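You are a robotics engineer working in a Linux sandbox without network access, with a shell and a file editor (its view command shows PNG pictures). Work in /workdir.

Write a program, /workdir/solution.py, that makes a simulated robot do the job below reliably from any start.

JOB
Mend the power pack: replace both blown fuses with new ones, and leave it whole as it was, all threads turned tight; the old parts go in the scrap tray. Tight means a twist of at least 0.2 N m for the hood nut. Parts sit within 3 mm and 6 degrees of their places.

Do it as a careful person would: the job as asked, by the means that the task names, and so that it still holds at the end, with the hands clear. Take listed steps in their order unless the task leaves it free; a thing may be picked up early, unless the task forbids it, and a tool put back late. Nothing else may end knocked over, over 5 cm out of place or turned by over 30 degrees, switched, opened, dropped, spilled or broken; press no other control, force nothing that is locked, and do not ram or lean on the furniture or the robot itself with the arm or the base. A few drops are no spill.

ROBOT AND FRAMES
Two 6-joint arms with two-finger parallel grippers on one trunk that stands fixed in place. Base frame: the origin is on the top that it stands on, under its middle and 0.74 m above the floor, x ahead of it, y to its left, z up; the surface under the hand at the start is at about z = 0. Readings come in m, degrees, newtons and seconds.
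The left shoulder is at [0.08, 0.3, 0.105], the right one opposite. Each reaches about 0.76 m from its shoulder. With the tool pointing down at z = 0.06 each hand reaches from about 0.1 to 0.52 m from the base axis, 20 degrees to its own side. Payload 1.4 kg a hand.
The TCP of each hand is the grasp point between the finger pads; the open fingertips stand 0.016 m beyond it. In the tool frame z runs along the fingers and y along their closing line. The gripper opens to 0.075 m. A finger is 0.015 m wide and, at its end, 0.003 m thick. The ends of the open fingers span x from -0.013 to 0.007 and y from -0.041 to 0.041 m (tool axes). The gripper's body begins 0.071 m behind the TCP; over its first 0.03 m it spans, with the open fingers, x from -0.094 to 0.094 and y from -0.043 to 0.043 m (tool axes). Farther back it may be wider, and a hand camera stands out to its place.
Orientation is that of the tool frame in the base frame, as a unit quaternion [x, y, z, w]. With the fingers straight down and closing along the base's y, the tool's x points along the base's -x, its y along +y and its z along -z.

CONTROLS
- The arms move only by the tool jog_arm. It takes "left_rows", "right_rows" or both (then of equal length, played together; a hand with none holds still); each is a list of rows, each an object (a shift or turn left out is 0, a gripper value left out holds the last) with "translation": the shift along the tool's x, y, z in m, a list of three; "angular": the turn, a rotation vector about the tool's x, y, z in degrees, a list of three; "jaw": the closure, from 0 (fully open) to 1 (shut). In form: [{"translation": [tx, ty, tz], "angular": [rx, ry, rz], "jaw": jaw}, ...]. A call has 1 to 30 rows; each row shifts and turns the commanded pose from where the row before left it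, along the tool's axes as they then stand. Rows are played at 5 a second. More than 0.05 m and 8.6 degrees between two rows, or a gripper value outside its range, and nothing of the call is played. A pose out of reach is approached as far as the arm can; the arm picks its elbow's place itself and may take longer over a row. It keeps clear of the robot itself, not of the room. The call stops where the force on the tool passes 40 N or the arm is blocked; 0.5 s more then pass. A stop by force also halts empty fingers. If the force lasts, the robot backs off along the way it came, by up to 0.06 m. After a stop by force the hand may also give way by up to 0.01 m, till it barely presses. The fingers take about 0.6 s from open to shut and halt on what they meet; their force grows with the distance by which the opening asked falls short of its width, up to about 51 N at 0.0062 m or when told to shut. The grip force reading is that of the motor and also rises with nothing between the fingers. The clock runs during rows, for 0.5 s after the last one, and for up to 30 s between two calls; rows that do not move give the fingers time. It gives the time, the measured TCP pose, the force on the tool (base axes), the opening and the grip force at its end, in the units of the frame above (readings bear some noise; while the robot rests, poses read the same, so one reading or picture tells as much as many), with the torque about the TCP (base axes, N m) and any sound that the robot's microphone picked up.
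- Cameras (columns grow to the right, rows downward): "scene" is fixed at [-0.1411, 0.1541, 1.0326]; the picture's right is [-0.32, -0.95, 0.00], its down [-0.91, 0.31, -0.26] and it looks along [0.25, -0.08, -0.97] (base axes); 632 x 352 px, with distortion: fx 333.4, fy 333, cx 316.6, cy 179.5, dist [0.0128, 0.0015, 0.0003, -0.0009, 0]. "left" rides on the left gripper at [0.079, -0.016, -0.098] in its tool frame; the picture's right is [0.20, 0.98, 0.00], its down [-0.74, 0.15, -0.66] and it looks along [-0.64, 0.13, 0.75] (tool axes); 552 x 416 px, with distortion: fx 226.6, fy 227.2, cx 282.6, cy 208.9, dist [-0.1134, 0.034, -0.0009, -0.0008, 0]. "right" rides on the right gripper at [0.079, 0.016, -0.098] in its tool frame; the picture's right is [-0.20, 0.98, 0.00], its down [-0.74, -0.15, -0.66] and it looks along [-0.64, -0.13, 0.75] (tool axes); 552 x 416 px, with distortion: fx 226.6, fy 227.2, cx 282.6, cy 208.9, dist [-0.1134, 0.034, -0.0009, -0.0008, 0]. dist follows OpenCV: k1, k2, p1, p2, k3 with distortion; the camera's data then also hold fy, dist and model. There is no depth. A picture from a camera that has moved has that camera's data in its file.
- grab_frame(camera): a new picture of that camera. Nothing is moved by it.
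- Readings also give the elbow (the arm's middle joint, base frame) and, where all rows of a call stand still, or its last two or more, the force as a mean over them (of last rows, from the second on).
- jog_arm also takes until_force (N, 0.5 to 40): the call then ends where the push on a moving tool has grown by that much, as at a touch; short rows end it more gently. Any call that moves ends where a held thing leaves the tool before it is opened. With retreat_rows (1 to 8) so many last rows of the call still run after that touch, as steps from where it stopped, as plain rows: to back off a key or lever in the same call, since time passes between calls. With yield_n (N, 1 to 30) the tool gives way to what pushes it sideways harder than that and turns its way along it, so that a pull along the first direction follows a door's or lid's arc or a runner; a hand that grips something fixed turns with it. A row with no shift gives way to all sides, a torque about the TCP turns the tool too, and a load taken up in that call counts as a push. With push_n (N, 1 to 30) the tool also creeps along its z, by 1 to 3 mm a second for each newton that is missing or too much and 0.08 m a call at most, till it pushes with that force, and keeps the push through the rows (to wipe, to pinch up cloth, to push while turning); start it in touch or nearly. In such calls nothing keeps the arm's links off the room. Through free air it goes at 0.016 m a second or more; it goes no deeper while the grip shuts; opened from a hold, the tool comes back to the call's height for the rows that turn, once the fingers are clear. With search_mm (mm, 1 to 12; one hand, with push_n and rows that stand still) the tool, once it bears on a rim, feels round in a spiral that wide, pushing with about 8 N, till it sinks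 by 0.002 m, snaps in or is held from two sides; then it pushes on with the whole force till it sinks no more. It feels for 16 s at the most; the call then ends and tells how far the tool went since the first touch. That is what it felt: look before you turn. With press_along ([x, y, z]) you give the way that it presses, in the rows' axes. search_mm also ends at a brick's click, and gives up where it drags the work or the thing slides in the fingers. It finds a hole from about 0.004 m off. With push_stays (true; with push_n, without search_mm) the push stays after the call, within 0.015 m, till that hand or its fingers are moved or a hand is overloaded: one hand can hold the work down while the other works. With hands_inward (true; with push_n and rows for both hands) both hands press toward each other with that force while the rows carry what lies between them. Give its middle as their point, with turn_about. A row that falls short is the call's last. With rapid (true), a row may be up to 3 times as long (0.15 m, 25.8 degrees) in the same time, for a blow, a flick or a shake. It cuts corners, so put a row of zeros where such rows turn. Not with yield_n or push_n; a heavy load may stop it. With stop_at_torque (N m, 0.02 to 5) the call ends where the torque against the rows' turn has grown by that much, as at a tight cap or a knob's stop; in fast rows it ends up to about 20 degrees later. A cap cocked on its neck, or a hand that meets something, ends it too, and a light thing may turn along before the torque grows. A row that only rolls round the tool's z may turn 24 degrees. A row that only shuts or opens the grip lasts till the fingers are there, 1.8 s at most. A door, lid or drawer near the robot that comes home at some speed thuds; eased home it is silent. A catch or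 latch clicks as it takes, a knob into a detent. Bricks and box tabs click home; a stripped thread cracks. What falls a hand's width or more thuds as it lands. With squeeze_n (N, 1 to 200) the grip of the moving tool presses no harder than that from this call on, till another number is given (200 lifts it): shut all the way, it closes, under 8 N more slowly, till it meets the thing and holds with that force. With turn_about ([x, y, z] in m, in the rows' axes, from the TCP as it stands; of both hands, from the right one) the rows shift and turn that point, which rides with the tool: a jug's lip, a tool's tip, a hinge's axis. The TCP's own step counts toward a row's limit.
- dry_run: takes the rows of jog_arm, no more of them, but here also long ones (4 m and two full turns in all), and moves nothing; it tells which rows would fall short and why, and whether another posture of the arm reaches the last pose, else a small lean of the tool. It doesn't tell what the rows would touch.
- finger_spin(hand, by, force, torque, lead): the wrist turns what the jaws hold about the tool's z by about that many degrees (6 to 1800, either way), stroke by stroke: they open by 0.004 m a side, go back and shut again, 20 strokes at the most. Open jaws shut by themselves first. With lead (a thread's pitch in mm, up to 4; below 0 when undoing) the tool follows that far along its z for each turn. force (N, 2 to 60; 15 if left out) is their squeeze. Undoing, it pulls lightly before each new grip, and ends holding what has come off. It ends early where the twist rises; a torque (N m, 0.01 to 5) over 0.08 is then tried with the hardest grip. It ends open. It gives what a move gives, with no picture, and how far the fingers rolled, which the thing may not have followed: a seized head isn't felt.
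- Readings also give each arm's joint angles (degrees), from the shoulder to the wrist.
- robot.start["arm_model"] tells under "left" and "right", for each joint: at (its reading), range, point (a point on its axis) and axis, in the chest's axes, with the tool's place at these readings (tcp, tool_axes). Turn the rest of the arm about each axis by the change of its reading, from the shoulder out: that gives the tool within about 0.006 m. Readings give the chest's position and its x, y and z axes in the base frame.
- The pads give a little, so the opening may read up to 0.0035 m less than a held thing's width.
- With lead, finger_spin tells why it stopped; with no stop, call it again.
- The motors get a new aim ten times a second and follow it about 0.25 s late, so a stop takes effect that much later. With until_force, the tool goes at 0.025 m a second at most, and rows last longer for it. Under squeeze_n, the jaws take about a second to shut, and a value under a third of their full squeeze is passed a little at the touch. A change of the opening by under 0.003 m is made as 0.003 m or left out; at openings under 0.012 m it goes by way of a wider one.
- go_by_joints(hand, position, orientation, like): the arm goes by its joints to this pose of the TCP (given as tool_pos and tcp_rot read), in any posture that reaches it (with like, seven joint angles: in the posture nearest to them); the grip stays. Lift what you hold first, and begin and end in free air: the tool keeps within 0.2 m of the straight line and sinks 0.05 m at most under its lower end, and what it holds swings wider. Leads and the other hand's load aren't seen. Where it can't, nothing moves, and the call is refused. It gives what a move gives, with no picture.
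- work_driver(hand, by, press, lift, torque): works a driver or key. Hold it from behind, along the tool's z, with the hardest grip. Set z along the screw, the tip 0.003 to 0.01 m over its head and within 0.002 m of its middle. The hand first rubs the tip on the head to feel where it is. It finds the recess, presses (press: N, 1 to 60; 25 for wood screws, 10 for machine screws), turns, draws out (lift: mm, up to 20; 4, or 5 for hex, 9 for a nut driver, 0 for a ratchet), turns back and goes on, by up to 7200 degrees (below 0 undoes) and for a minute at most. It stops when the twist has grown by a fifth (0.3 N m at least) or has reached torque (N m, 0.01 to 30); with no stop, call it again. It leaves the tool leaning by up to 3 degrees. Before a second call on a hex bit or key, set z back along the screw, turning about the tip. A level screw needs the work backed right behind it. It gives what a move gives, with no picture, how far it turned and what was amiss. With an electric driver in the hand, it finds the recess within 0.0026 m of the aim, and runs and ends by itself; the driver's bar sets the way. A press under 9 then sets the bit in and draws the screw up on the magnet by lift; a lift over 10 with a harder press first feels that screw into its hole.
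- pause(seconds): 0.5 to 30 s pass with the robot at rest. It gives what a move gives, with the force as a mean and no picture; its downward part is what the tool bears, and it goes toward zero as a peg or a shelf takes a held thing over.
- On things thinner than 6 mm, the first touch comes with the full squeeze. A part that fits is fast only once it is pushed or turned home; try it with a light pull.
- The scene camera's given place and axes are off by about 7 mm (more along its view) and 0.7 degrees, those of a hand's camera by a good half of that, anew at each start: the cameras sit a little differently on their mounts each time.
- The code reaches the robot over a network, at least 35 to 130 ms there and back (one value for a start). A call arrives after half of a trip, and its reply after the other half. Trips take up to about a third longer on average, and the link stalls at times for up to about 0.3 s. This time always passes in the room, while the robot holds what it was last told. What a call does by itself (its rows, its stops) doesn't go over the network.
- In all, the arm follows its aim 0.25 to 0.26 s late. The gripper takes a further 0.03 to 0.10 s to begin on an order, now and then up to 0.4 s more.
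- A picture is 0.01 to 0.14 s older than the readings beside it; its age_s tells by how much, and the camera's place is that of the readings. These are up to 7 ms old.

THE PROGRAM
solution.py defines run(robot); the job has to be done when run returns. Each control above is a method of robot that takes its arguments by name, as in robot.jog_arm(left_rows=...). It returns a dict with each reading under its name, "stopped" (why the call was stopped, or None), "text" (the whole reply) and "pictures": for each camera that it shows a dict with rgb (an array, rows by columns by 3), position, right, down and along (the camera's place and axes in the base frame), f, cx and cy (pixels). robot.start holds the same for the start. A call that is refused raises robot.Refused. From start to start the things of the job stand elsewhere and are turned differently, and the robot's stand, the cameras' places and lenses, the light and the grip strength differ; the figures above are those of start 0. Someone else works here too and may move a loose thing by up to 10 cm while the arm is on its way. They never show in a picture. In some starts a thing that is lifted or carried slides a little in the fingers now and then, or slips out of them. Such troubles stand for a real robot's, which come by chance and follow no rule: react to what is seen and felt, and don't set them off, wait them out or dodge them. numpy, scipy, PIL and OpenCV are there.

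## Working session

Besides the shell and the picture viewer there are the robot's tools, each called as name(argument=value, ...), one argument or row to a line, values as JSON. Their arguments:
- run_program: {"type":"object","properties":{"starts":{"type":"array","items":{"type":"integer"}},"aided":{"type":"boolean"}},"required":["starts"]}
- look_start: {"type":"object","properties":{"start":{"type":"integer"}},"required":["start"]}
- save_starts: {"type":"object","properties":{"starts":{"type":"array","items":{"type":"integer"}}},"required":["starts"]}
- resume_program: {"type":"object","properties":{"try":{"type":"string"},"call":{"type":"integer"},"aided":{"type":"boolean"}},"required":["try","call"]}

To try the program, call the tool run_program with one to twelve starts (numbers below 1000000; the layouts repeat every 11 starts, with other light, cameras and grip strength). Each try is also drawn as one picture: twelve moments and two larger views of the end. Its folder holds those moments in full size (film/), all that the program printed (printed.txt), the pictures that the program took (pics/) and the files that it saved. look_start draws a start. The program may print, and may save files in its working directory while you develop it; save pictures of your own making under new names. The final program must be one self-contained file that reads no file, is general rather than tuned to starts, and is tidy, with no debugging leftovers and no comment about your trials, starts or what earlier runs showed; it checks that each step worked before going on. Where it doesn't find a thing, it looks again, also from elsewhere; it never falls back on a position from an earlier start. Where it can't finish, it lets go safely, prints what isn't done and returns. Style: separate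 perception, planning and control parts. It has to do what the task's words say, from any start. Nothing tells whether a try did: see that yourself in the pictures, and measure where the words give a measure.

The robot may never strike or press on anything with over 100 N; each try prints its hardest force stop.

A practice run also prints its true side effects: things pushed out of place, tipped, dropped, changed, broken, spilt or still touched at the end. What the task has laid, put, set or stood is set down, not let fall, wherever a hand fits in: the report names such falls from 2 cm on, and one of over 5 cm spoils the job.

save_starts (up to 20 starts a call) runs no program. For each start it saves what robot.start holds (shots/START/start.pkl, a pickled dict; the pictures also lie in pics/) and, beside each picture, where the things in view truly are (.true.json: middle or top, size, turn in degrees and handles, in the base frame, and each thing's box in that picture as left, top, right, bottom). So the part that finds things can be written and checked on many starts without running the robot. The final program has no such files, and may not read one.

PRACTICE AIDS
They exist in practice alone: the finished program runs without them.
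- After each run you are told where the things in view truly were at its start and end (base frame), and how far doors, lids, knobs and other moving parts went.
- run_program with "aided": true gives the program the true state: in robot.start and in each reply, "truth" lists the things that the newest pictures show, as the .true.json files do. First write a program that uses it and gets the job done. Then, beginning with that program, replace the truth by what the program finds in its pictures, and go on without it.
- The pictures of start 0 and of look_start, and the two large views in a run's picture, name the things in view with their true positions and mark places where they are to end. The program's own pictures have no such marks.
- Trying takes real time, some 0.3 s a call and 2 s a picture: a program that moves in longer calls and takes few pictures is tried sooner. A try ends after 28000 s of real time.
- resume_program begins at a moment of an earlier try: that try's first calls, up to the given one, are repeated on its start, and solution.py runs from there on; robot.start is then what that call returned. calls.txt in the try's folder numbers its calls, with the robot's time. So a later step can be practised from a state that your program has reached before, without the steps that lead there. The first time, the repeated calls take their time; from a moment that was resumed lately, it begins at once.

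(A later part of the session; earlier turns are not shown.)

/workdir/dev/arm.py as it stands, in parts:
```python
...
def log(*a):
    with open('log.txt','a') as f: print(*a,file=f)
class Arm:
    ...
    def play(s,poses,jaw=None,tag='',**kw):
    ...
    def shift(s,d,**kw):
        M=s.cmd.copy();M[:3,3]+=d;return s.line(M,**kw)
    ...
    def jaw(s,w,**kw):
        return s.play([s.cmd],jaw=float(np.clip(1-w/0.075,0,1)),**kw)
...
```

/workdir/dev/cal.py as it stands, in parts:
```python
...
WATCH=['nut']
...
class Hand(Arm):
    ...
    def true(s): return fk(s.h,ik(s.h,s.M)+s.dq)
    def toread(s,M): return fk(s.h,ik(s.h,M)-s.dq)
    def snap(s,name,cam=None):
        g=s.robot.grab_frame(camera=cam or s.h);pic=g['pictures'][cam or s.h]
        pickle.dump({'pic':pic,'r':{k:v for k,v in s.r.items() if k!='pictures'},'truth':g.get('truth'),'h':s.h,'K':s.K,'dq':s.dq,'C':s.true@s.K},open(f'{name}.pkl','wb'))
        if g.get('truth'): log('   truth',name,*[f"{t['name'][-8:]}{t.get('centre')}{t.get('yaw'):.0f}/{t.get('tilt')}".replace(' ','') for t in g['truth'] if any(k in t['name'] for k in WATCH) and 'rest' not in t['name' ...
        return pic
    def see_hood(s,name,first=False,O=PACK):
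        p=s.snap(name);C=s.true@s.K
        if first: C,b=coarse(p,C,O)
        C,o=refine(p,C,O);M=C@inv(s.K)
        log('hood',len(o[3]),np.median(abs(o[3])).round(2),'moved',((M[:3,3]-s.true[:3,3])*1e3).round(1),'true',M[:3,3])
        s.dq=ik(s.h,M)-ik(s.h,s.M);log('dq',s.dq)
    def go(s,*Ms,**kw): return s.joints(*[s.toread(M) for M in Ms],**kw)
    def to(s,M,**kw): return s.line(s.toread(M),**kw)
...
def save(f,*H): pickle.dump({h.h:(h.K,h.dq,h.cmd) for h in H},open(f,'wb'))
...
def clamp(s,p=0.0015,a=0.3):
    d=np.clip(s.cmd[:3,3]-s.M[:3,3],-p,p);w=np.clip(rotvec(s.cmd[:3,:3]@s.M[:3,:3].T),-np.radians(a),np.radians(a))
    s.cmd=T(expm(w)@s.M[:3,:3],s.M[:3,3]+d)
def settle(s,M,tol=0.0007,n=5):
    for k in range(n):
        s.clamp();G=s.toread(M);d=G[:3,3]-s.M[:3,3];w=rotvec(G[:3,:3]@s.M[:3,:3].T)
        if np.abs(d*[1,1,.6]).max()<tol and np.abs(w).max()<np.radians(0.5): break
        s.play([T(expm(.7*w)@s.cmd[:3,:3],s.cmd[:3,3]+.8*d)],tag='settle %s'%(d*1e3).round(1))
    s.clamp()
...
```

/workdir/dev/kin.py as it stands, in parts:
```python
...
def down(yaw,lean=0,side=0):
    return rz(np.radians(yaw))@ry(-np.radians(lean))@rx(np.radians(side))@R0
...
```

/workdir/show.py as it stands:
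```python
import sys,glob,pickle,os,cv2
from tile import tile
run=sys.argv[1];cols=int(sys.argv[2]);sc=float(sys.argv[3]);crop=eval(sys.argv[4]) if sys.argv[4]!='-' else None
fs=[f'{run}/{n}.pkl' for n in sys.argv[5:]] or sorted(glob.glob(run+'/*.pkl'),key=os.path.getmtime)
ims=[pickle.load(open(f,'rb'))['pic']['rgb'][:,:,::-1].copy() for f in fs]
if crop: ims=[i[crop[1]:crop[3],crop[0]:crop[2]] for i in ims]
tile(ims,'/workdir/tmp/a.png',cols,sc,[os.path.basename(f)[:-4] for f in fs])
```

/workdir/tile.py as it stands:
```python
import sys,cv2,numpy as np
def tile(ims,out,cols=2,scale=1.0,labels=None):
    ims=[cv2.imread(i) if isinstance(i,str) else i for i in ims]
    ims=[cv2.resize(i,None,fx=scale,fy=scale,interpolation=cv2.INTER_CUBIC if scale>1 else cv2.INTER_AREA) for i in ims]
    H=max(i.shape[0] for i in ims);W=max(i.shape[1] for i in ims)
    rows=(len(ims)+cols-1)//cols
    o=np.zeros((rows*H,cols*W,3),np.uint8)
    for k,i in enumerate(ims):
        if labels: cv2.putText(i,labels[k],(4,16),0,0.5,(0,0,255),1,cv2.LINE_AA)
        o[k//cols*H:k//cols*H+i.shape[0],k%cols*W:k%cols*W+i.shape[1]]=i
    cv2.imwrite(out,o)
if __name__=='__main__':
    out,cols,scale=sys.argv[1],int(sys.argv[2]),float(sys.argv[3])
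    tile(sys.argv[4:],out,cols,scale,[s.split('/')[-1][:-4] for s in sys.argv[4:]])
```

resume_program(
  try="014_start6",
  call=287,
  aided=true,
)

```text
start 6: the program ran to its end; ended at 428 s after 34 calls; force stops 0; side effects: none; picture: runs/018_start6/film.png
truly, at the start (base frame, m): power pack hood middle [0.135, -0.06, 0.082], turned -90.0 degrees; new fuse middle [0.0, 0.2, 0.005], turned 114.0 degrees; new fuse middle [0.1, 0.066, 0.005], turned 141.0 degrees; hood nut middle [0.135, 0.012, 0.097], turned -90.0 degrees; scrap tray top [0.19, 0.155, 0.004], turned -90.0 degrees; scrap tray middle [0.19, 0.155, 0.011], turned -90.0 degrees; power pack leaflet middle [0.454, -0.019, 0.133], turned -76.0 degrees; nail brush middle [0.46, 0.62, 0.137], turned -10.0 degrees; power pack chassis middle [0.135, -0.06, 0.051], turned -90.0 degrees; fuse rest middle [0.065, 0.145, 0.011], turned -90.0 degrees; cross screwdriver middle [0.62, 0.64, 0.135], turned -70.0 degrees
truly, at the end (base frame, m): power pack hood middle [0.136, -0.06, 0.082], turned -90.0 degrees; orange relay middle [0.169, -0.09, 0.067], turned -90.0 degrees; new fuse middle [0.0, 0.2, 0.005], turned 114.0 degrees; new fuse middle [0.1, 0.066, 0.005], turned 141.0 degrees; hood nut middle [0.258, 0.044, 0.007], turned -5.0 degrees; hood nut middle [0.333, -0.164, 0.007], turned -127.0 degrees; blown fuse middle [0.107, -0.031, 0.062], turned -90.0 degrees; blown fuse middle [0.107, -0.089, 0.061], turned -90.0 degrees; scrap tray top [0.19, 0.155, 0.004], turned -90.0 degrees; power pack chassis middle [0.135, -0.06, 0.051], turned -90.0 degrees; scrap tray middle [0.19, 0.155, 0.011], turned -90.0 degrees; power pack leaflet middle [0.454, -0.019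, 0.133], turned -76.0 degrees; fuse rest middle [0.065, 0.145, 0.011], turned -90.0 degrees; safety goggles middle [0.3, 0.66, 0.157], turned -75.0 degrees; nail brush middle [0.46, 0.62, 0.137], turned -10.0 degrees
```

```bash
cd /workdir; cat runs/018_start6/log.txt | sed 's/chassis[^ ]*//; s/hoodnut\[0.258[^ ]*//' | cut -c1-420 | sed 's/ q \[[^]]*\]//; s/ T \[[^]]*\]//' ; python3 show.py runs/018_start6 4 0.85 - h0 h1 h2 h4 h5 h6 n0 n1;  cat runs/018_start6/calls.txt | tail -12
```

```text
[392.5]  l p [ 0.1142 -0.0253  0.1416] cmd-p [ 0.4 -0.1 -0.2] [-0.1  0.1 -0.2] F [-0.9  5.5 -2.7] w 0.0198 0.0  
[395.9]  l p [0.2186 0.2728 0.1574] cmd-p [ 0.4  2.1 -0.5] [-0.   0.1 -0.1] F [-3.3 -0.8 -2.3] w 0.0448 0.1  
[398.4]  r p [ 0.1295 -0.053   0.1762] cmd-p [ 0.9 -1.3 -2. ] [-0.8 -0.1  0.2] F [1.7 0.8 1. ] w 0.0396 0.1  
   truth b0 ackhood[0.203,-0.327,0.036]-90/0  hoodnut[0.255,-0.169,0.007]-135/0 
board 114 0.06 moved [-1.3 -0.4  0.2] true [ 0.1328 -0.059   0.1721] [ 1.  -0.6 89.6]
   truth b1 ackhood[0.203,-0.327,0.036]-90/0  hoodnut[0.255,-0.169,0.007]-135/0 
board 115 0.07 moved [-0.1 -0.  -0. ] true [ 0.1327 -0.0591  0.172 ] [ 0.9 -0.7 89.6]
[401.6]  r p [ 0.2066 -0.3278  0.1328] cmd-p [-1.3  1.1  0.4] [-0.4 -0.1  0.2] F [1.1 0.7 2.6] w 0.0396 0.1  
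   truth h0 ackhood[0.203,-0.327,0.036]-90/0  hoodnut[0.255,-0.169,0.007]-135/0 
hoodpose [ 0.1949 -0.3356 -0.0475] [ -1.74  -0.09 -90.18] 311
[403.4]  r p [ 0.2043 -0.3295  0.0849] cmd-p [-1.  -0.5 -1.4] [-0.8  0.1 -0.1] F [ 0.8 -0.7  1.3] w 0.0396 0.2  
   truth h1 ackhood[0.203,-0.327,0.036]-90/0  hoodnut[0.255,-0.169,0.007]-135/0 
hoodpose [ 0.1947 -0.3345 -0.047 ] [ -1.78  -0.22 -90.02] 264
[404.7]  r p [ 0.2037 -0.3276  0.0706] cmd-p [-0.4 -0.9 -1.6] [-0.5 -0.  -0. ] F [ 0.6 -0.2  1.3] w 0.0396 0.0  
[405.5] settle [-0.4 -0.9 -1.6] r p [ 0.2029 -0.328   0.0687] cmd-p [ 0.1 -1.2 -0.9] [-0.1 -0.  -0. ] F [ 0.5 -1.1  0.8] w 0.0396 0.1  
[406.4]  r p [ 0.2028 -0.3291  0.0689] cmd-p [ 0.2 -0.1 -1.1] [-0.2 -0.1 -0. ] F [-0.3 -0.1  0.8] w 0.0137 51.0  
[407.6]  r p [ 0.2029 -0.328   0.1151] cmd-p [ 0.1 -1.2  2.7] [-0.1 -0.5 -0. ] F [ 0.   1.1 -4.9] w 0.0137 51.2  
[409.2]  r p [ 0.2234 -0.253   0.1512] cmd-p [-0.2 -1.7  2. ] [ 0.1 -0.2 -0.1] F [-1.5 -1.4 -4.2] w 0.0137 51.7  
[410.6]  r p [ 0.2103 -0.1926  0.1724] cmd-p [ 0.8 -1.4  2.8] [-0.2  0.  -0.3] F [-0.5 -1.5 -3. ] w 0.0137 51.4  
[412.9]  r p [ 0.1305 -0.0518  0.1797] cmd-p [ 1.3 -2.2  0.3] [ 0.1  0.1 -0.4] F [-0.3 -2.6 -2.5] w 0.0137 51.3  
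   truth h2 ackhood[0.134,-0.057,0.144]-90/0  hoodnut[0.255,-0.169,0.007]-135/0 
hoodpose [ 0.134  -0.0578  0.0629] [ -0.05  -0.31 -89.75] 283
[414.3] settle [ 1.4 -2.6 -0.9] r p [ 0.1315 -0.0523  0.18  ] cmd-p [ 1.4 -3.1 -0.7] [0.3 0.2 0. ] F [-0.1  1.8 -1.1] w 0.0137 50.5  
[415.1] settle [ 0.4 -2.1 -1.2] r p [ 0.1316 -0.0544  0.1776] cmd-p [ 1.6 -1.1  0.8] [ 0.3 -0.1  0.3] F [0.1 3.8 0.9] w 0.0137 51.2  
[415.9] settle [0.3 0.  1.2] r p [ 0.1317 -0.0548  0.1779] cmd-p [ 1.6 -0.7  1.5] [ 0.3 -0.2 -0.1] F [ 0.4  0.5 -0.5] w 0.0137 51.1  
   truth h3 ackhood[0.134,-0.059,0.143]-90/0  hoodnut[0.255,-0.169,0.007]-135/0 
[417.8]  r p [ 0.1318 -0.0551  0.1334] cmd-p [ 0.3  1.7 -0.5] [0.1 0.1 0.2] F [0.8 3.5 0.2] w 0.0137 50.9  
[418.5] settle [ 0.3  1.7 -0.5] r p [ 0.1322 -0.0542  0.1318] cmd-p [0.2 1.9 0.6] [0.2 0.  0.2] F [-1.  -3.4 -4.2] w 0.0137 51.0  
[419.3] settle [-0.1  0.8  1.1] r p [ 0.1322 -0.0532  0.1325] cmd-p [0.1 1.1 0.8] [0.2 0.  0.1] F [-0.2 -0.8 -3.4] w 0.0137 51.3  
   truth h4 ackhood[0.136,-0.059,0.097]-90/0  hoodnut[0.255,-0.169,0.007]-135/0 
[421.4]  r p [ 0.1316 -0.053   0.117 ] cmd-p [ 0.6 -0.  -4.1] [-0.   0.1 -0.2] F [-0.2  1.9  5.1] w 0.0137 51.0  
   truth h5 ackhood[0.136,-0.06,0.082]-90/0  hoodnut[0.255,-0.169,0.007]-135/0 
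[-0.0006  0.0001  0.0001]
[422.8]  r p [ 0.1319 -0.0533  0.1172] cmd-p [ 0.3  0.3 -4.3] [-0.   0.1 -0.1] F [-0.1 -1.1  1. ] w 0.0396 0.2  
[423.8]  r p [ 0.1322 -0.0548  0.1549] cmd-p [0.  1.8 0.8] [-0.   0.1 -0.2] F [-0.9 -1.3 -1.2] w 0.0396 0.0  
   truth h6 ackhood[0.136,-0.06,0.082]-90/0  hoodnut[0.255,-0.169,0.007]-135/0 
hood 286 0.09 moved [-0.3  0.6 -0.1] true [ 0.1349 -0.0608  0.1508]
dq [-0.6043  0.9043  0.3316  1.0957  0.3368 -0.6207]
[426.0]  r p [ 0.2581 -0.1623  0.1327] cmd-p [-1.2 -0.2  1.2] [0.2 0.4 0.1] F [-0.1  0.5  0.5] w 0.0396 0.1  
   truth n0 ackhood[0.136,-0.06,0.082]-90/0  hoodnut[0.255,-0.169,0.007]-135/0 
[427.6]  r p [ 0.2593 -0.1627  0.0544] cmd-p [-1.   1.3 -0.6] [-0.1  0.4  0.2] F [0.6 1.5 1.6] w 0.0396 0.2  
   truth n1 ackhood[0.136,-0.06,0.082]-90/0  hoodnut[0.333,-0.164,0.007]-127/0 
310 418.5 s jog_arm
311 419.3 s jog_arm
312 419.4 s grab_frame
313 421.4 s jog_arm
314 421.4 s grab_frame
315 422.8 s jog_arm
316 423.8 s jog_arm
317 423.9 s grab_frame
318 426.0 s jog_arm
319 426.0 s grab_frame
320 427.6 s jog_arm
321 427.7 s grab_frame
```

View /workdir/tmp/a.png

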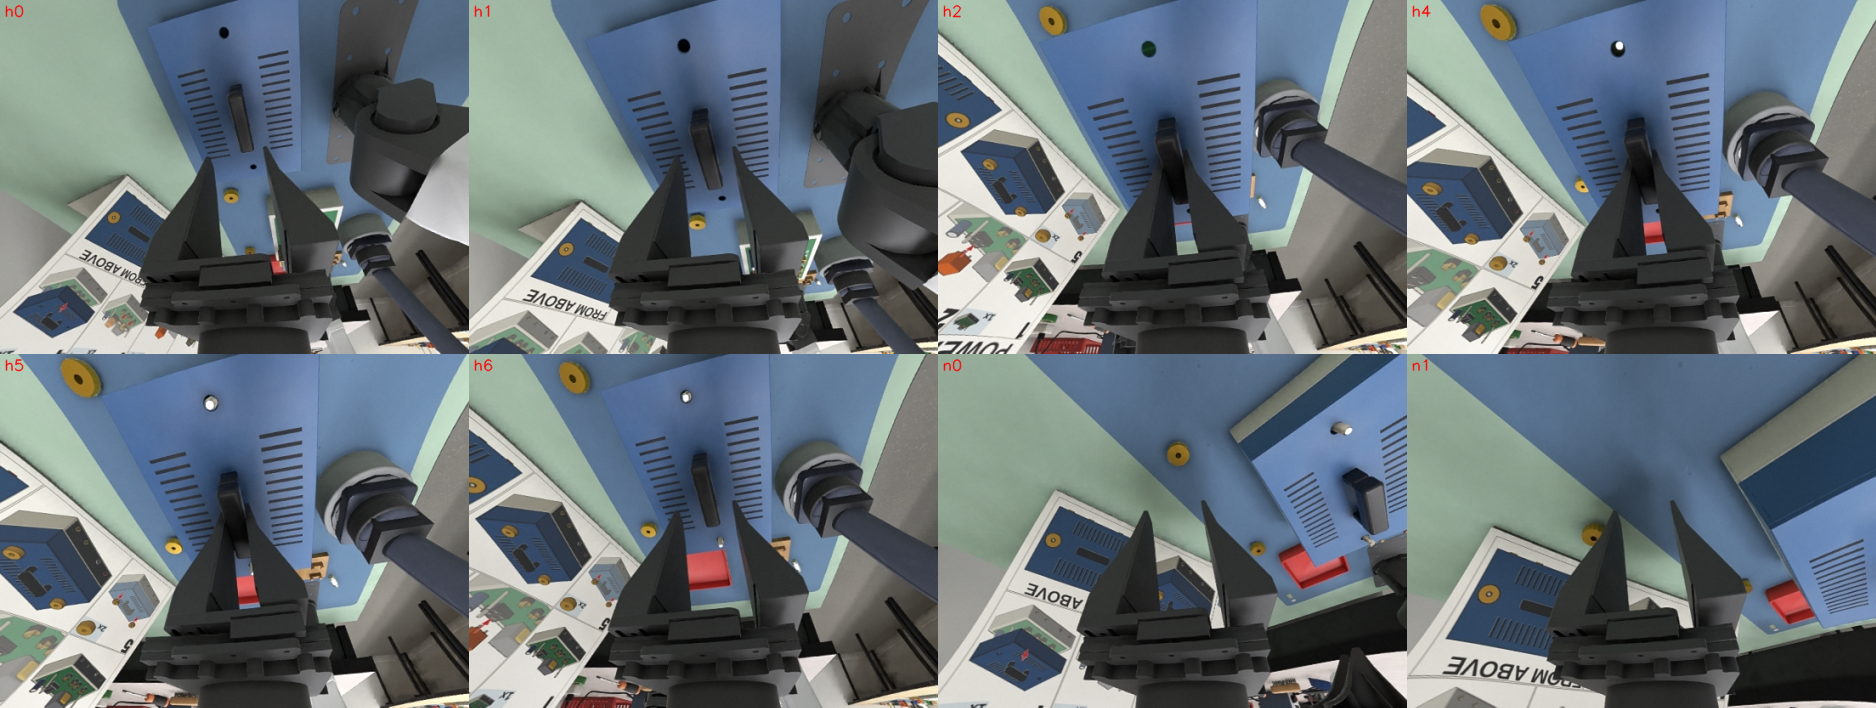

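```bash
cd /workdir; cat > solution.py <<'EOF'
import sys; sys.path.insert(0,'/workdir/dev')
from cal import *
import cal
cal.WATCH[:]=['nut','chassis']
def run(robot):
    L=Hand(robot,'left','/workdir/runs/018_start6/s7.p')
    R=Hand(robot,'right','/workdir/runs/018_start6/s7.p')
    c=np.array([0.329,-0.167,0.05])
    R.to(T(down(70),c));R.clamp();R.snap('n0');c[2]=0.025
    R.to(T(down(70),c));R.clamp();R.snap('n1')
    R.shift([0,0,-0.015],until_force=2,step=0.004);R.clamp();R.snap('n2');R.shift([0,0,0.004])
    R.jaw(0,squeeze_n=30);R.snap('n3')
    R.shift([0,0,0.1]);R.clamp();R.snap('n4')
    R.go(T(down(70),[0.2,-0.14,0.14]),T(down(70),[0.135,-0.132,0.135]));R.clamp()
    R.see_hood('s0',True);R.see_hood('s1')
    save('s8.p',L,R)
    log(R.r['text'])
    for t in robot.grab_frame(camera='right')['truth']:
        if t['name']=='hood nut' and t['centre'][2]>0.1: off=np.array(t['centre'])-R.true[:3,3]
    log('off',off)
    for k,(dx,dy) in enumerate([(0,0),(1.2,0),(0,2),(-3,0),(0,0)]):
        log('----',dx,dy)
        c=np.array([0.135+dx/1e3,-0.132+dy/1e3,0.112])-off
        R.to(T(down(70),c),step=0.005);R.settle(T(down(70),c));R.see_hood(f'a{k}')
        R.shift([0,0,-0.015],step=0.003);R.snap(f'b{k}')
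        if k<4: R.shift([0,0,0.02]);R.clamp()
    save('s9.p',L,R)
EOF
```

```text
(no output)
```

resume_program(
  try="018_start6",
  call=321,
  aided=true,
)

```text
start 6: the program ran to its end; ended at 462 s after 48 calls; force stops 0; side effects: pp nut1 is still touched; picture: runs/019_start6/film.png
truly, at the start (base frame, m): power pack hood middle [0.135, -0.06, 0.082], turned -90.0 degrees; new fuse middle [0.0, 0.2, 0.005], turned 114.0 degrees; new fuse middle [0.1, 0.066, 0.005], turned 141.0 degrees; hood nut middle [0.135, 0.012, 0.097], turned -90.0 degrees; scrap tray top [0.19, 0.155, 0.004], turned -90.0 degrees; scrap tray middle [0.19, 0.155, 0.011], turned -90.0 degrees; power pack leaflet middle [0.454, -0.019, 0.133], turned -76.0 degrees; nail brush middle [0.46, 0.62, 0.137], turned -10.0 degrees; power pack chassis middle [0.135, -0.06, 0.051], turned -90.0 degrees; fuse rest middle [0.065, 0.145, 0.011], turned -90.0 degrees; cross screwdriver middle [0.62, 0.64, 0.135], turned -70.0 degrees
truly, at the end (base frame, m): power pack hood middle [0.136, -0.06, 0.082], turned -89.0 degrees; orange relay middle [0.17, -0.09, 0.067], turned -90.0 degrees; new fuse middle [0.0, 0.2, 0.005], turned 114.0 degrees; new fuse middle [0.1, 0.066, 0.005], turned 141.0 degrees; hood nut middle [0.258, 0.044, 0.007], turned -5.0 degrees; hood nut middle [0.136, -0.133, 0.103], turned -126.0 degrees; blown fuse middle [0.107, -0.031, 0.062], turned -90.0 degrees; blown fuse middle [0.108, -0.09, 0.061], turned -90.0 degrees; scrap tray top [0.19, 0.155, 0.004], turned -90.0 degrees; power pack chassis middle [0.136, -0.061, 0.051], turned -90.0 degrees; scrap tray middle [0.19, 0.155, 0.011], turned -90.0 degrees; fuse rest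 middle [0.065, 0.145, 0.011], turned -90.0 degrees; power pack leaflet middle [0.454, -0.019, 0.133], turned -76.0 degrees; safety goggles middle [0.3, 0.66, 0.157], turned -75.0 degrees
```

```bash
cd /workdir; cat runs/019_start6/log.txt | sed 's/hoodnut\[0.258[^ ]*//' | cut -c1-320 | sed 's/ q \[[^]]*\]//; s/ T \[[^]]*\]//' | grep -v "^left_\|^right_\|^dq" ; python3 show.py runs/019_start6 4 1.8 "(150,20,400,270)" n1 n2 n3 n4 s0 a0 b0 a1 b1 b2 b3 b4;  cat runs/019_start6/calls.txt | tail -2
```

```text
[429.1]  r p [ 0.3316 -0.16    0.0546] cmd-p [1.1 0.7 0.4] [0.1 0.3 0. ] F [-4.1 -2.2 -1.4] w 0.0396 0.1  
   truth n0  hoodnut[0.333,-0.164,0.007]-127/0 chassis[0.135,-0.06,0.051]-90/0
[430.1]  r p [ 0.3335 -0.1594  0.0318] cmd-p [-0.3  0.3 -1.9] [0.1 0.3 0.2] F [1.7 2.2 0.7] w 0.0396 0.1  
   truth n1  hoodnut[0.333,-0.164,0.007]-127/0 chassis[0.135,-0.06,0.051]-90/0
[431.6]  r p [ 0.3325 -0.1589  0.0176] cmd-p [ 0.7 -0.2 -2.3] [0.1 0.3 0.1] F [1.3 0.8 1.5] w 0.0396 0.1  
   truth n2  hoodnut[0.333,-0.164,0.007]-127/0 chassis[0.135,-0.06,0.051]-90/0
[432.4]  r p [ 0.3322 -0.1606  0.0182] cmd-p [1.  1.5 1.9] [ 0.3 -0.   0.2] F [-0.7 -0.5 -0.6] w 0.0396 0.1  
[433.8]  r p [ 0.333  -0.1599  0.0196] cmd-p [0.2 0.8 0.5] [0.1 0.1 0.1] F [ 0.2  0.3 -0.7] w 0.0245 29.8  
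   truth n3  hoodnut[0.333,-0.164,0.007]-127/0 chassis[0.135,-0.06,0.051]-90/0
[435.4]  r p [ 0.3323 -0.1604  0.1145] cmd-p [0.9 1.3 5.6] [ 0.3 -0.3 -0.1] F [ 2.2  0.  -1.9] w 0.0245 30.4  
   truth n4  hoodnut[0.333,-0.164,0.102]-127/0 chassis[0.135,-0.06,0.051]-90/0
[437.5]  r p [ 0.1343 -0.1271  0.1389] cmd-p [-0.3  1.4 -0.8] [ 0.1 -0.3 -0.2] F [0.4 0.4 0.2] w 0.0245 29.8  
   truth s0  hoodnut[0.137,-0.134,0.125]-127/1 chassis[0.135,-0.06,0.051]-90/0
hood 273 0.14 moved [0.7 0.1 0.9] true [ 0.136  -0.1333  0.1367]
   truth s1  hoodnut[0.137,-0.134,0.125]-127/1 chassis[0.135,-0.06,0.051]-90/0
hood 274 0.14 moved [-0. -0.  0.] true [ 0.136  -0.1333  0.1367]
t: 437.5
right joints allow a turn about the tool's z of: [130.0, -120.0]
chest position: [-0.0, 0.0, 0.1049]
chest axes: [[1.0, 0.0, 0.0], [0.0, 1.0, 0.0], [0.0, 0.0, 1.0]]
off [ 0.001  -0.0007 -0.0117]
---- 0 0
[439.5]  r p [ 0.1318 -0.1255  0.1284] cmd-p [ 0.5  0.6 -2.5] [ 0.1 -0.2  0.1] F [ 0.1 -0.5 -0.2] w 0.0245 29.9  
[440.2] settle [ 0.5  0.6 -2.5] r p [ 0.1323 -0.1255  0.1268] cmd-p [ 0.4  1.1 -1.9] [ 0.  -0.4  0.2] F [-0.6  1.3  0.8] w 0.0245 29.8  
   truth a0  hoodnut[0.135,-0.133,0.113]-128/1 chassis[0.135,-0.06,0.051]-90/0
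hood 277 0.13 moved [-0.1  0.1 -0.7] true [ 0.1339 -0.1318  0.1239]
[441.9]  r p [ 0.1325 -0.1247  0.1168] cmd-p [ 0.2  0.3 -6.5] [-0.4 -0.1  0.2] F [0.8 1.4 5.5] w 0.0245 29.6  
   truth b0  hoodnut[0.135,-0.132,0.103]-127/0 chassis[0.135,-0.06,0.051]-90/0
[442.8]  r p [ 0.1343 -0.1235  0.1265] cmd-p [-1.6 -0.9  3.8] [ 0.4 -0.3  0.2] F [-0.2  1.6 -1.1] w 0.0245 29.8  
---- 1.2 0
[443.5]  r p [ 0.1339 -0.1243  0.1288] cmd-p [-0.3 -0.7 -2.1] [-0.3  0.2  0.2] F [ 1.1  0.3 -0.8] w 0.0245 30.2  
[444.3] settle [-0.3 -0.7 -2.1] r p [ 0.1336 -0.1249  0.1283] cmd-p [-0.2 -0.7 -2.7] [-0.5  0.4  0.4] F [-0.4  0.8 -0.2] w 0.0245 30.5  
[445.1] settle [ 0.  -0.1 -1.6] r p [ 0.1335 -0.1261  0.1272] cmd-p [-0.1  0.4 -1.7] [-0.2  0.2 -0. ] F [-0.3  1.5  0.7] w 0.0245 29.3  
[445.9] settle [ 0.1  1.1 -0.5] r p [ 0.1333 -0.1261  0.1271] cmd-p [ 0.3  1.3 -1.8] [-0.1  0.3 -0.2] F [-1.1 -0.9 -0.8] w 0.0245 29.5  
[446.6] settle [ 0.3  1.1 -0.4] r p [ 0.1336 -0.1259  0.1257] cmd-p [ 0.2  2.  -0.5] [ 0.5  0.2 -0.1] F [0.  2.2 0.3] w 0.0245 29.7  
[447.4] settle [0.  0.9 1. ] r p [ 0.1342 -0.1249  0.1258] cmd-p [-0.4  1.2  0.2] [ 0.1 -0.  -0.2] F [-0.3  0.4 -0.8] w 0.0245 29.0  
   truth a1  hoodnut[0.136,-0.132,0.112]-127/0 chassis[0.135,-0.06,0.051]-90/0
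hood 277 0.14 moved [-0.6 -0.4  0.2] true [ 0.1352 -0.1316  0.1231]
[449.1]  r p [ 0.1335 -0.125   0.1165] cmd-p [ 0.3  1.3 -5.5] [ 0.  -0.3 -0.1] F [0.8 0.9 6.3] w 0.0245 30.0  
   truth b1  hoodnut[0.136,-0.132,0.103]-127/0 chassis[0.135,-0.06,0.051]-90/0
[449.9]  r p [ 0.1337 -0.1242  0.1285] cmd-p [0.1 0.5 2.5] [ 0.3 -0.2 -0. ] F [ 0.1  0.7 -0.9] w 0.0245 30.1  
---- 0 2
[450.7]  r p [ 0.1322 -0.1232  0.128 ] cmd-p [ 0.8  0.6 -1.6] [ 0.  -0.3  0.1] F [2.8 0.8 1.2] w 0.0245 29.7  
[451.5] settle [ 0.8  0.6 -1.6] r p [ 0.1328 -0.1225  0.1279] cmd-p [ 0.8  0.3 -2.6] [-0.  -0.   0.1] F [0.2 1.4 0. ] w 0.0245 30.0  
[452.2] settle [ 0.2 -0.1 -1.5] r p [ 0.1331 -0.1225  0.1267] cmd-p [ 0.6  0.2 -1.5] [-0.1 -0.   0.1] F [-1.3 -0.7 -0.6] w 0.0245 29.6  
   truth a2  hoodnut[0.136,-0.13,0.113]-127/1 chassis[0.136,-0.06,0.051]-90/0
hood 275 0.13 moved [-0.3  0.5  0. ] true [ 0.1338 -0.1286  0.124 ]
[453.9]  r p [ 0.1331 -0.1223  0.1217] cmd-p [  0.6   0.  -11.5] [-0.6  0.4  0.1] F [0.3 2.  9. ] w 0.0245 29.8  
   truth b2  hoodnut[0.136,-0.13,0.108]-127/1 chassis[0.136,-0.06,0.051]-90/0
[454.8]  r p [ 0.1329 -0.124   0.1308] cmd-p [ 0.8  1.7 -0.6] [ 0.1 -0.1  0. ] F [-0.9 -0.6 -2.3] w 0.0245 29.7  
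---- -3 0
[455.7]  r p [ 0.1298 -0.1247  0.1265] cmd-p [ 0.5 -0.5 -0.1] [ 0.2 -0.1  0.2] F [1.  1.  0.3] w 0.0245 29.9  
   truth a3  hoodnut[0.133,-0.132,0.112]-127/1 chassis[0.136,-0.06,0.051]-90/0
hood 275 0.14 moved [ 0.5 -0.5 -0.1] true [ 0.131  -0.1314  0.1238]
[457.5]  r p [ 0.1299 -0.1243  0.1216] cmd-p [  0.4  -0.9 -10.2] [-0.6  0.2  0.1] F [ 0.1  1.3 10.5] w 0.0245 30.1  
   truth b3  hoodnut[0.133,-0.132,0.108]-127/1 chassis[0.136,-0.06,0.051]-90/0
[458.3]  r p [ 0.1297 -0.1258  0.1327] cmd-p [ 0.6  0.6 -1.3] [-0.2  0.  -0. ] F [ 0.  -1.9 -1.3] w 0.0245 29.5  
---- 0 0
[459.3]  r p [ 0.1318 -0.1235  0.1279] cmd-p [ 1.1 -1.1 -1.5] [-0.1  0.   0. ] F [-0.3  0.4  1.6] w 0.0245 29.7  
[460.1] settle [ 1.1 -1.1 -1.5] r p [ 0.1329 -0.1247  0.1269] cmd-p [ 0.8 -0.8 -1.6] [ 0.1 -0.   0.1] F [0.  1.  0.3] w 0.0245 29.7  
   truth a4  hoodnut[0.135,-0.132,0.113]-126/1 chassis[0.136,-0.06,0.051]-90/0
hood 277 0.13 moved [-0.9  0.4 -0.2] true [ 0.1332 -0.131   0.124 ]
[461.8]  r p [ 0.1332 -0.1248  0.117 ] cmd-p [ 0.5 -0.7 -6.6] [-0.1  0.1  0. ] F [0.5 2.5 7.5] w 0.0245 29.8  
   truth b4  hoodnut[0.136,-0.133,0.103]-126/0 chassis[0.136,-0.061,0.051]-90/0
368 461.8 s jog_arm
369 461.8 s grab_frame
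```

View /workdir/tmp/a.png

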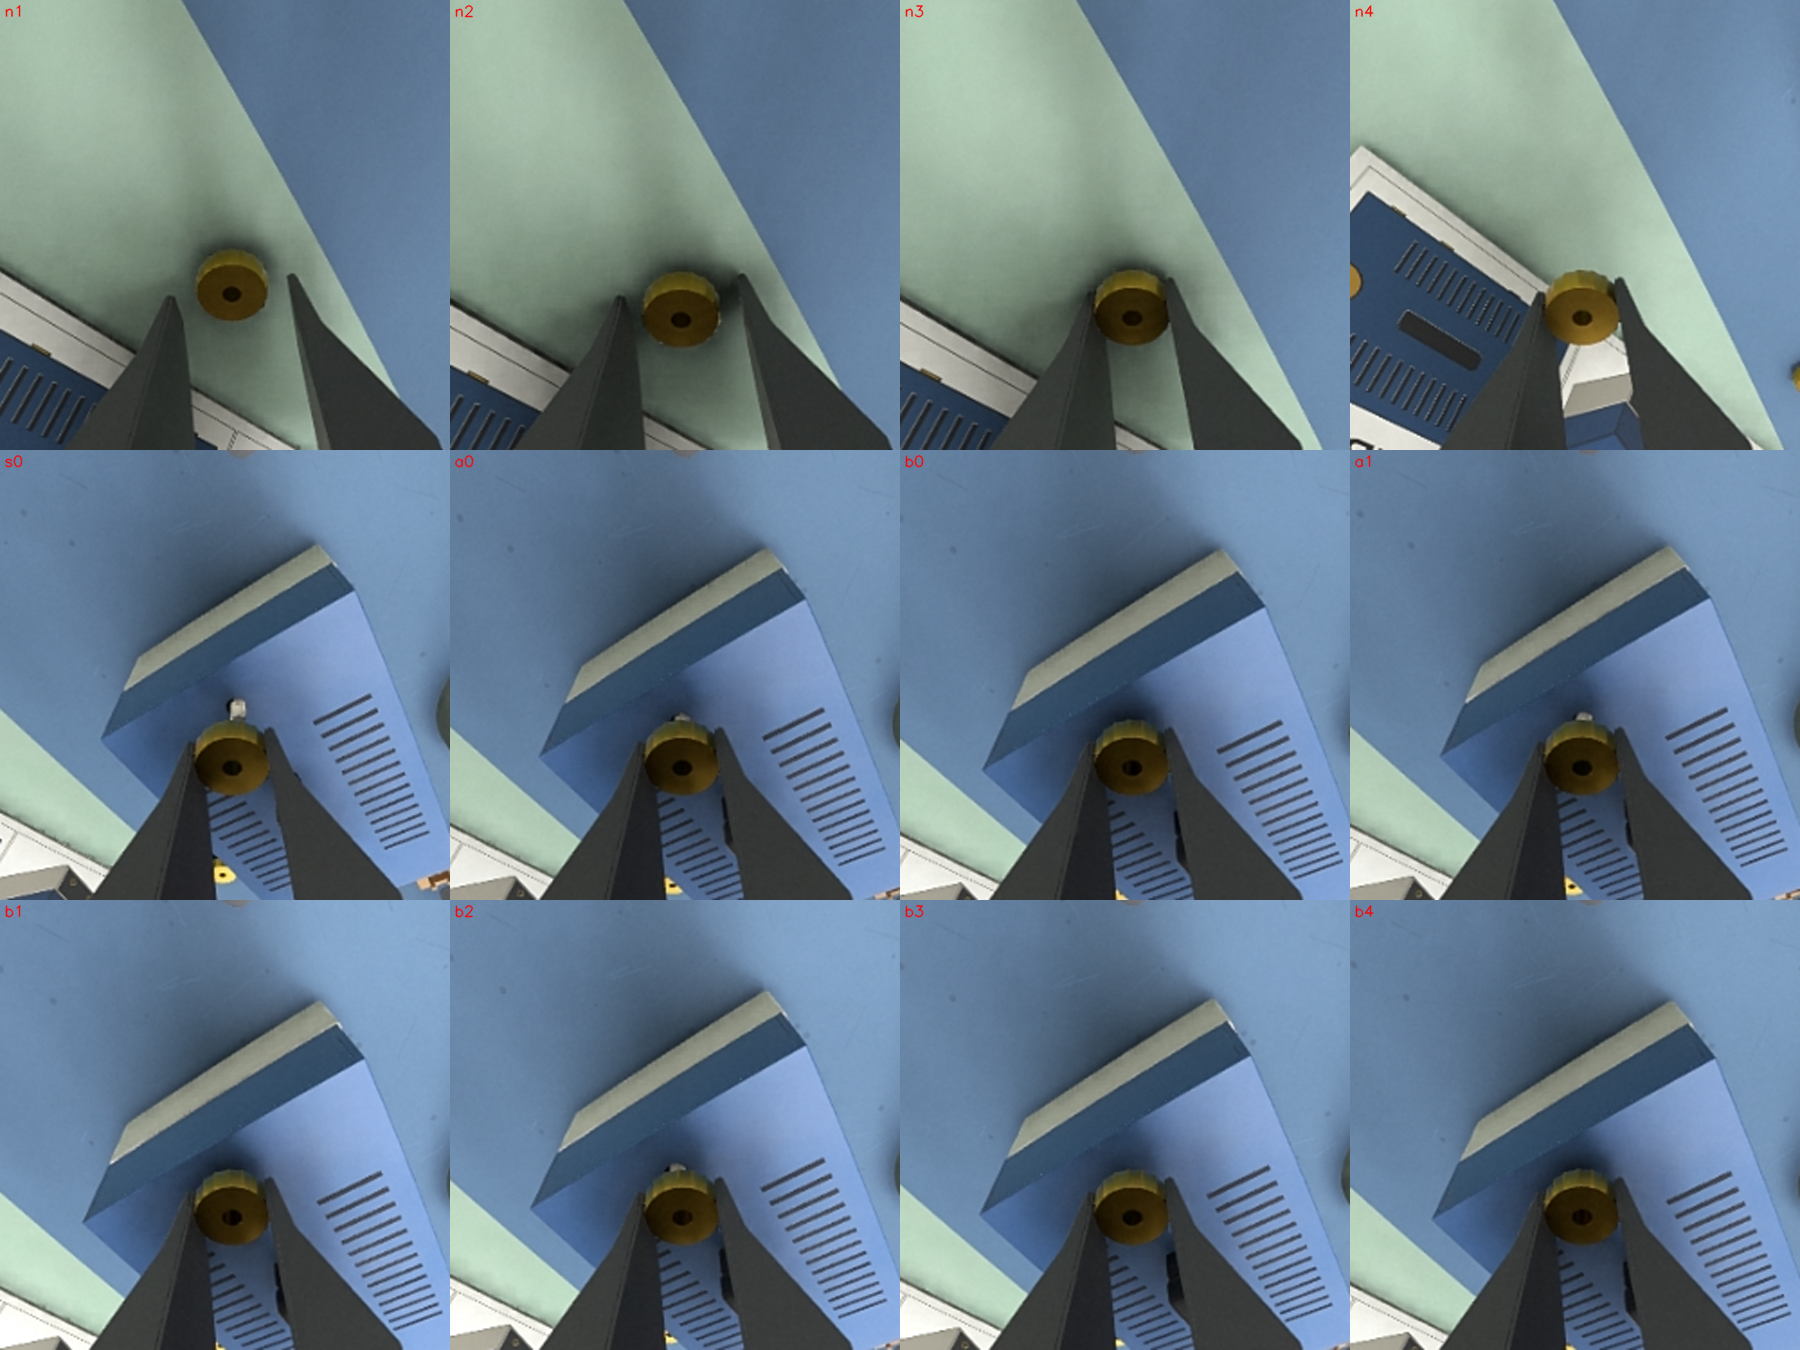

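```bash
cd /workdir; cat > solution.py <<'EOF'
import sys; sys.path.insert(0,'/workdir/dev')
from cal import *
import cal
cal.WATCH[:]=['nut','chassis']
def run(robot):
    R=Hand(robot,'right','/workdir/runs/019_start6/s9.p')
    R.see_hood('a');c=R.true[:3,3]-[0,0,0.003];R.cmd=R.toread(T(down(70),R.true[:3,3]-[0,0,0.0066]))
    c[:2]=[0.1345,-0.1325]
    y0=70;A,B=180,-50
    for k in range(9):
        R.play([R.toread(T(down(y),c+[0,0,0.001*(y-y0)/360])) for y in np.linspace(y0,B,14)[1:]],rapid=True,tag='turn')
        c=c+[0,0,0.001*(B-y0)/360];y0=A
        R.snap(f'b{k}')
        R.jaw(0.04);R.clamp()
        R.play([R.toread(T(down(y),c+[0,0,0.003])) for y in np.linspace(B,A,12)[1:]],rapid=True);R.clamp()
        R.jaw(0,squeeze_n=30)
    save('s10.p',R)
    for y in np.arange(A-10,B,-10):
        R.to(T(down(y),c),ang=5,tag='fine');R.snap('f')
EOF
```

```text
(no output)
```

resume_program(
  try="019_start6",
  call=369,
  aided=true,
)

```text
start 6: the program ran to its end; ended at 562 s after 90 calls; force stops 0; side effects: pp nut1 is still touched; picture: runs/020_start6/film.png
truly, at the start (base frame, m): power pack hood middle [0.135, -0.06, 0.082], turned -90.0 degrees; new fuse middle [0.0, 0.2, 0.005], turned 114.0 degrees; new fuse middle [0.1, 0.066, 0.005], turned 141.0 degrees; hood nut middle [0.135, 0.012, 0.097], turned -90.0 degrees; scrap tray top [0.19, 0.155, 0.004], turned -90.0 degrees; scrap tray middle [0.19, 0.155, 0.011], turned -90.0 degrees; power pack leaflet middle [0.454, -0.019, 0.133], turned -76.0 degrees; nail brush middle [0.46, 0.62, 0.137], turned -10.0 degrees; power pack chassis middle [0.135, -0.06, 0.051], turned -90.0 degrees; fuse rest middle [0.065, 0.145, 0.011], turned -90.0 degrees; cross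 screwdriver middle [0.62, 0.64, 0.135], turned -70.0 degrees
truly, at the end (base frame, m): power pack hood middle [0.136, -0.06, 0.082], turned -89.0 degrees; new fuse middle [0.0, 0.2, 0.005], turned 114.0 degrees; new fuse middle [0.1, 0.066, 0.005], turned 141.0 degrees; hood nut middle [0.258, 0.044, 0.007], turned -5.0 degrees; hood nut middle [0.136, -0.133, 0.097], turned -140.0 degrees; scrap tray top [0.19, 0.155, 0.004], turned -90.0 degrees; power pack chassis middle [0.136, -0.061, 0.051], turned -90.0 degrees; scrap tray middle [0.19, 0.155, 0.011], turned -90.0 degrees; fuse rest middle [0.065, 0.145, 0.011], turned -90.0 degrees; power pack leaflet middle [0.454, -0.019, 0.133], turned -76.0 degrees
```

```bash
cd /workdir; cat runs/020_start6/log.txt | sed 's/hoodnut\[0.258[^ ]*//' | cut -c1-320 | sed 's/ q \[[^]]*\]//' | grep  "turn\|fine\|truth\|heard" ;  cat runs/020_start6/calls.txt | tail -2
```

```text
   truth a  hoodnut[0.136,-0.133,0.103]-126/0 chassis[0.136,-0.061,0.051]-90/0
[465.1] turn r p [ 0.1351 -0.1267  0.1175] cmd-p [ 0.5  0.6 -2.4] [-0.2 -0.  -0.4] F [0.1 1.2 1.5] T [-0.07, -0.11, 0.06] w 0.0245 29.9  
   truth b0  hoodnut[0.136,-0.133,0.103]115/0 chassis[0.136,-0.061,0.051]-90/0
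[473.6] turn r p [ 0.135  -0.1265  0.1157] cmd-p [ 0.6  0.4 -1.2] [-0.   0.1 -0.4] F [1.  0.4 1. ] T [0.04, -0.12, 0.11] w 0.0248 28.2  
   truth b1  hoodnut[0.136,-0.133,0.102]-116/0 chassis[0.136,-0.061,0.051]-90/0
[482.0] turn r p [ 0.1351 -0.1266  0.1155] cmd-p [ 0.5  0.5 -1.7] [ 0.2 -0.1 -0.7] F [1.1 1.3 0.8] T [0.04, -0.05, 0.05] w 0.0248 29.0  
   truth b2  hoodnut[0.136,-0.133,0.101]15/0 chassis[0.136,-0.061,0.051]-90/0
[490.6] turn r p [ 0.1354 -0.1265  0.1134] cmd-p [ 0.2  0.5 -0.2] [ 0.3  0.1 -0.6] F [-0.2 -1.5  0.3] T [-0.01, -0.11, 0.06] w 0.0245 29.0  
   truth b3  hoodnut[0.136,-0.133,0.101]146/0 chassis[0.136,-0.061,0.051]-90/0
[499.2] turn r p [ 0.1349 -0.1264  0.1139] cmd-p [ 0.7  0.4 -1.3] [ 0.4  0.1 -0.7] F [0.4 1.2 2.4] T [0.04, -0.16, 0.05] w 0.0248 28.5  
   truth b4  hoodnut[0.136,-0.133,0.1]-84/0 chassis[0.136,-0.061,0.051]-90/0
[507.6] turn r p [ 0.1356 -0.1262  0.1139] cmd-p [ 0.   0.2 -2. ] [-0.   0.1 -0.3] F [0.4 1.1 2.4] T [-0.09, -0.07, 0.08] w 0.0248 27.3  
   truth b5  hoodnut[0.136,-0.133,0.099]47/0 chassis[0.136,-0.061,0.051]-90/0
[516.2] turn r p [ 0.135  -0.126   0.1118] cmd-p [ 0.6 -0.  -0.5] [ 0.2  0.3 -0.5] F [-0.6 -0.7 -0.5] T [0.1, -0.14, 0.04] w 0.0245 30.0  
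   truth b6  hoodnut[0.136,-0.133,0.099]177/0 chassis[0.136,-0.061,0.051]-90/0
[524.5] turn r p [ 0.135  -0.1264  0.1123] cmd-p [ 0.6  0.4 -1.7] [ 0.1 -0.  -0.9] F [ 0.6 -1.   1.8] T [0.12, -0.16, 0.08] w 0.0248 28.9  
   truth b7  hoodnut[0.136,-0.133,0.098]-53/0 chassis[0.136,-0.061,0.051]-90/0
[532.7] turn r p [ 0.1347 -0.1257  0.1109] cmd-p [ 0.9 -0.3 -0.9] [-0.3 -0.1 -0.3] F [0.7 0.6 2.5] T [0.01, -0.09, 0.04] w 0.0247 28.7  
   truth b8  hoodnut[0.136,-0.133,0.098]79/0 chassis[0.136,-0.061,0.051]-90/0
[539.2] fine r p [ 0.1326 -0.1249  0.1122] cmd-p [-0.1 -1.  -3.2] [-0.6  0.3 -0.3] F [-0.7 -0.2  3.3] T [-0.21, -0.01, 0.05] w 0.0245 27.8  
   truth f  hoodnut[0.136,-0.133,0.098]69/0 chassis[0.136,-0.061,0.051]-90/0
[540.2] fine r p [ 0.1326 -0.1248  0.112 ] cmd-p [-0.1 -1.  -3.1] [-0.6  0.5 -0.7] F [0.2 0.2 2.4] T [-0.2, 0.15, 0.04] w 0.0245 27.4  
   truth f  hoodnut[0.136,-0.133,0.098]60/0 chassis[0.136,-0.061,0.051]-90/0
[541.3] fine r p [ 0.1325 -0.125   0.1116] cmd-p [ 0.  -0.8 -2.9] [-0.4  0.5 -0.4] F [-0.6 -0.4  2.1] T [-0.1, 0.15, 0.06] w 0.0245 27.9  
   truth f  hoodnut[0.136,-0.133,0.097]50/0 chassis[0.136,-0.061,0.051]-90/0
[542.4] fine r p [ 0.1326 -0.1251  0.1111] cmd-p [-0.  -0.6 -2.5] [-0.5  0.5 -0.6] F [ 1.  -1.8  2.6] T [-0.14, 0.24, 0.05] w 0.0245 28.4  
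   truth f  hoodnut[0.136,-0.133,0.097]40/0 chassis[0.136,-0.061,0.051]-90/0
[543.5] fine r p [ 0.1329 -0.1255  0.1109] cmd-p [-0.2 -0.2 -2.4] [-0.6  0.4 -0.6] F [-0.8 -0.4  1.2] T [-0.13, -0.01, 0.07] w 0.0245 28.0  
   truth f  hoodnut[0.136,-0.133,0.097]30/0 chassis[0.136,-0.061,0.051]-90/0
[544.5] fine r p [ 0.133  -0.1253  0.1107] cmd-p [-0.2 -0.4 -2.3] [-0.4  0.7 -0.5] F [ 0.1 -3.1 -0.5] T [0.07, -0.08, 0.07] w 0.0245 28.3  
   truth f  hoodnut[0.136,-0.133,0.097]19/0 chassis[0.136,-0.061,0.051]-90/0
[545.6] fine r p [ 0.133  -0.1254  0.1107] cmd-p [-0.1 -0.2 -2.4] [-0.3  0.3 -0.7] F [-0.8 -0.4  0.6] T [0.01, 0.19, 0.04] w 0.0245 28.2  
   truth f  hoodnut[0.136,-0.133,0.097]10/0 chassis[0.136,-0.061,0.051]-90/0
[546.7] fine r p [ 0.133  -0.1255  0.1105] cmd-p [ 0.1 -0.1 -2.2] [-0.3  0.2 -0.8] F [ 0.3 -0.7 -0.2] T [-0.01, -0.15, 0.07] w 0.0245 28.3  
   truth f  hoodnut[0.136,-0.133,0.097]-1/0 chassis[0.136,-0.061,0.051]-90/0
[547.8] fine r p [ 0.1332 -0.1256  0.1102] cmd-p [ 0.1  0.1 -1.9] [-0.2  0.2 -0.3] F [-1.  -1.  -0.3] T [-0.03, -0.08, 0.05] w 0.0245 28.5  
   truth f  hoodnut[0.136,-0.133,0.097]-11/0 chassis[0.136,-0.061,0.051]-90/0
[548.9] fine r p [ 0.133  -0.1255  0.1099] cmd-p [ 0.5 -0.  -1.6] [-0.3  0.3 -0.6] F [-0.2 -2.6  0.6] T [0.13, 0.12, 0.07] w 0.0245 28.7  
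   truth f  hoodnut[0.136,-0.133,0.097]-21/0 chassis[0.136,-0.061,0.051]-90/0
[549.9] fine r p [ 0.1335 -0.1256  0.1098] cmd-p [ 0.2  0.1 -1.5] [-0.3  0.4 -0.4] F [-0.9  1.6  2.1] T [-0.09, -0.01, 0.05] w 0.0245 27.7  
   truth f  hoodnut[0.136,-0.133,0.097]-31/0 chassis[0.136,-0.061,0.051]-90/0
[551.0] fine r p [ 0.1334 -0.1255  0.1097] cmd-p [ 0.6  0.  -1.3] [-0.2  0.4 -0.7] F [1.1 1.5 1.9] T [0.06, 0.17, 0.04] w 0.0245 27.7  
   truth f  hoodnut[0.136,-0.133,0.097]-41/0 chassis[0.136,-0.061,0.051]-90/0
[552.0] fine r p [ 0.1337 -0.1256  0.1095] cmd-p [ 0.5  0.1 -1. ] [-0.2  0.2 -0.6] F [0.8 0.1 2.4] T [0.11, 0.09, 0.03] w 0.0245 28.0  
   truth f  hoodnut[0.136,-0.133,0.097]-51/0 chassis[0.136,-0.061,0.051]-90/0
[553.1] fine r p [ 0.1339 -0.1257  0.1094] cmd-p [ 0.5  0.2 -0.8] [-0.2  0.5 -0.4] F [0.9 0.6 2. ] T [0.03, 0.06, 0.06] w 0.0245 28.5  
   truth f  hoodnut[0.136,-0.133,0.097]-61/0 chassis[0.136,-0.061,0.051]-90/0
[554.1] fine r p [ 0.1344 -0.1258  0.1095] cmd-p [ 0.3  0.2 -0.8] [-0.   0.3 -0.7] F [0.2 2.3 0.6] T [-0.09, 0.01, 0.03] w 0.0245 28.3  
   truth f  hoodnut[0.136,-0.133,0.097]-71/0 chassis[0.136,-0.061,0.051]-90/0
[555.2] fine r p [ 0.1347 -0.1259  0.1094] cmd-p [ 0.2  0.3 -0.6] [-0.   0.1 -0.2] F [1.  2.1 2.1] T [-0.18, 0.03, 0.03] w 0.0245 27.8  
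   truth f  hoodnut[0.136,-0.133,0.097]-81/0 chassis[0.136,-0.061,0.051]-90/0
[556.2] fine r p [ 0.1348 -0.1259  0.1094] cmd-p [ 0.3  0.2 -0.5] [-0.1  0.1 -0.4] F [1.  2.3 1.4] T [-0.21, 0.07, 0.08] w 0.0245 27.8  
   truth f  hoodnut[0.136,-0.133,0.097]-91/0 chassis[0.136,-0.061,0.051]-90/0
[557.3] fine r p [ 0.1343 -0.1258  0.1095] cmd-p [ 1.   0.1 -0.4] [ 0.1  0.1 -0.7] F [ 0.5 -0.3  0. ] T [-0.06, 0.06, 0.05] w 0.0245 28.2  
   truth f  hoodnut[0.136,-0.133,0.097]-101/0 chassis[0.136,-0.061,0.051]-90/0
[558.4] fine r p [ 0.1353 -0.126   0.1095] cmd-p [ 0.1  0.2 -0.3] [ 0.  -0.  -0.5] F [-0.7  1.4 -0.2] T [-0.12, -0.11, 0.05] w 0.0245 28.4  
   truth f  hoodnut[0.136,-0.133,0.097]-111/0 chassis[0.136,-0.061,0.051]-90/0
[559.5] fine r p [ 0.1351 -0.1261  0.1096] cmd-p [ 0.4  0.2 -0.2] [ 0.2  0.1 -0.8] F [ 1.4 -0.7  0.7] T [0.13, 0.03, 0.04] w 0.0245 28.4  
   truth f  hoodnut[0.136,-0.133,0.097]-121/0 chassis[0.136,-0.061,0.051]-90/0
[560.5] fine r p [ 0.1355 -0.1263  0.1098] cmd-p [ 0.1  0.4 -0.2] [ 0.1  0.3 -0.7] F [1.8 2.5 1.7] T [-0.11, 0.19, 0.12] w 0.0245 28.0  
   truth f  hoodnut[0.136,-0.133,0.097]-131/0 chassis[0.136,-0.061,0.051]-90/0
[561.6] fine r p [ 0.1356 -0.1263  0.1099] cmd-p [ 0.   0.3 -0.1] [ 0.1  0.1 -1.7] F [-0.1  0.2  0. ] T [0.06, -0.22, 0.15] w 0.0245 26.8  
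   truth f  hoodnut[0.136,-0.133,0.097]-140/0 chassis[0.136,-0.061,0.051]-90/0
458 561.6 s jog_arm
459 561.6 s grab_frame
```

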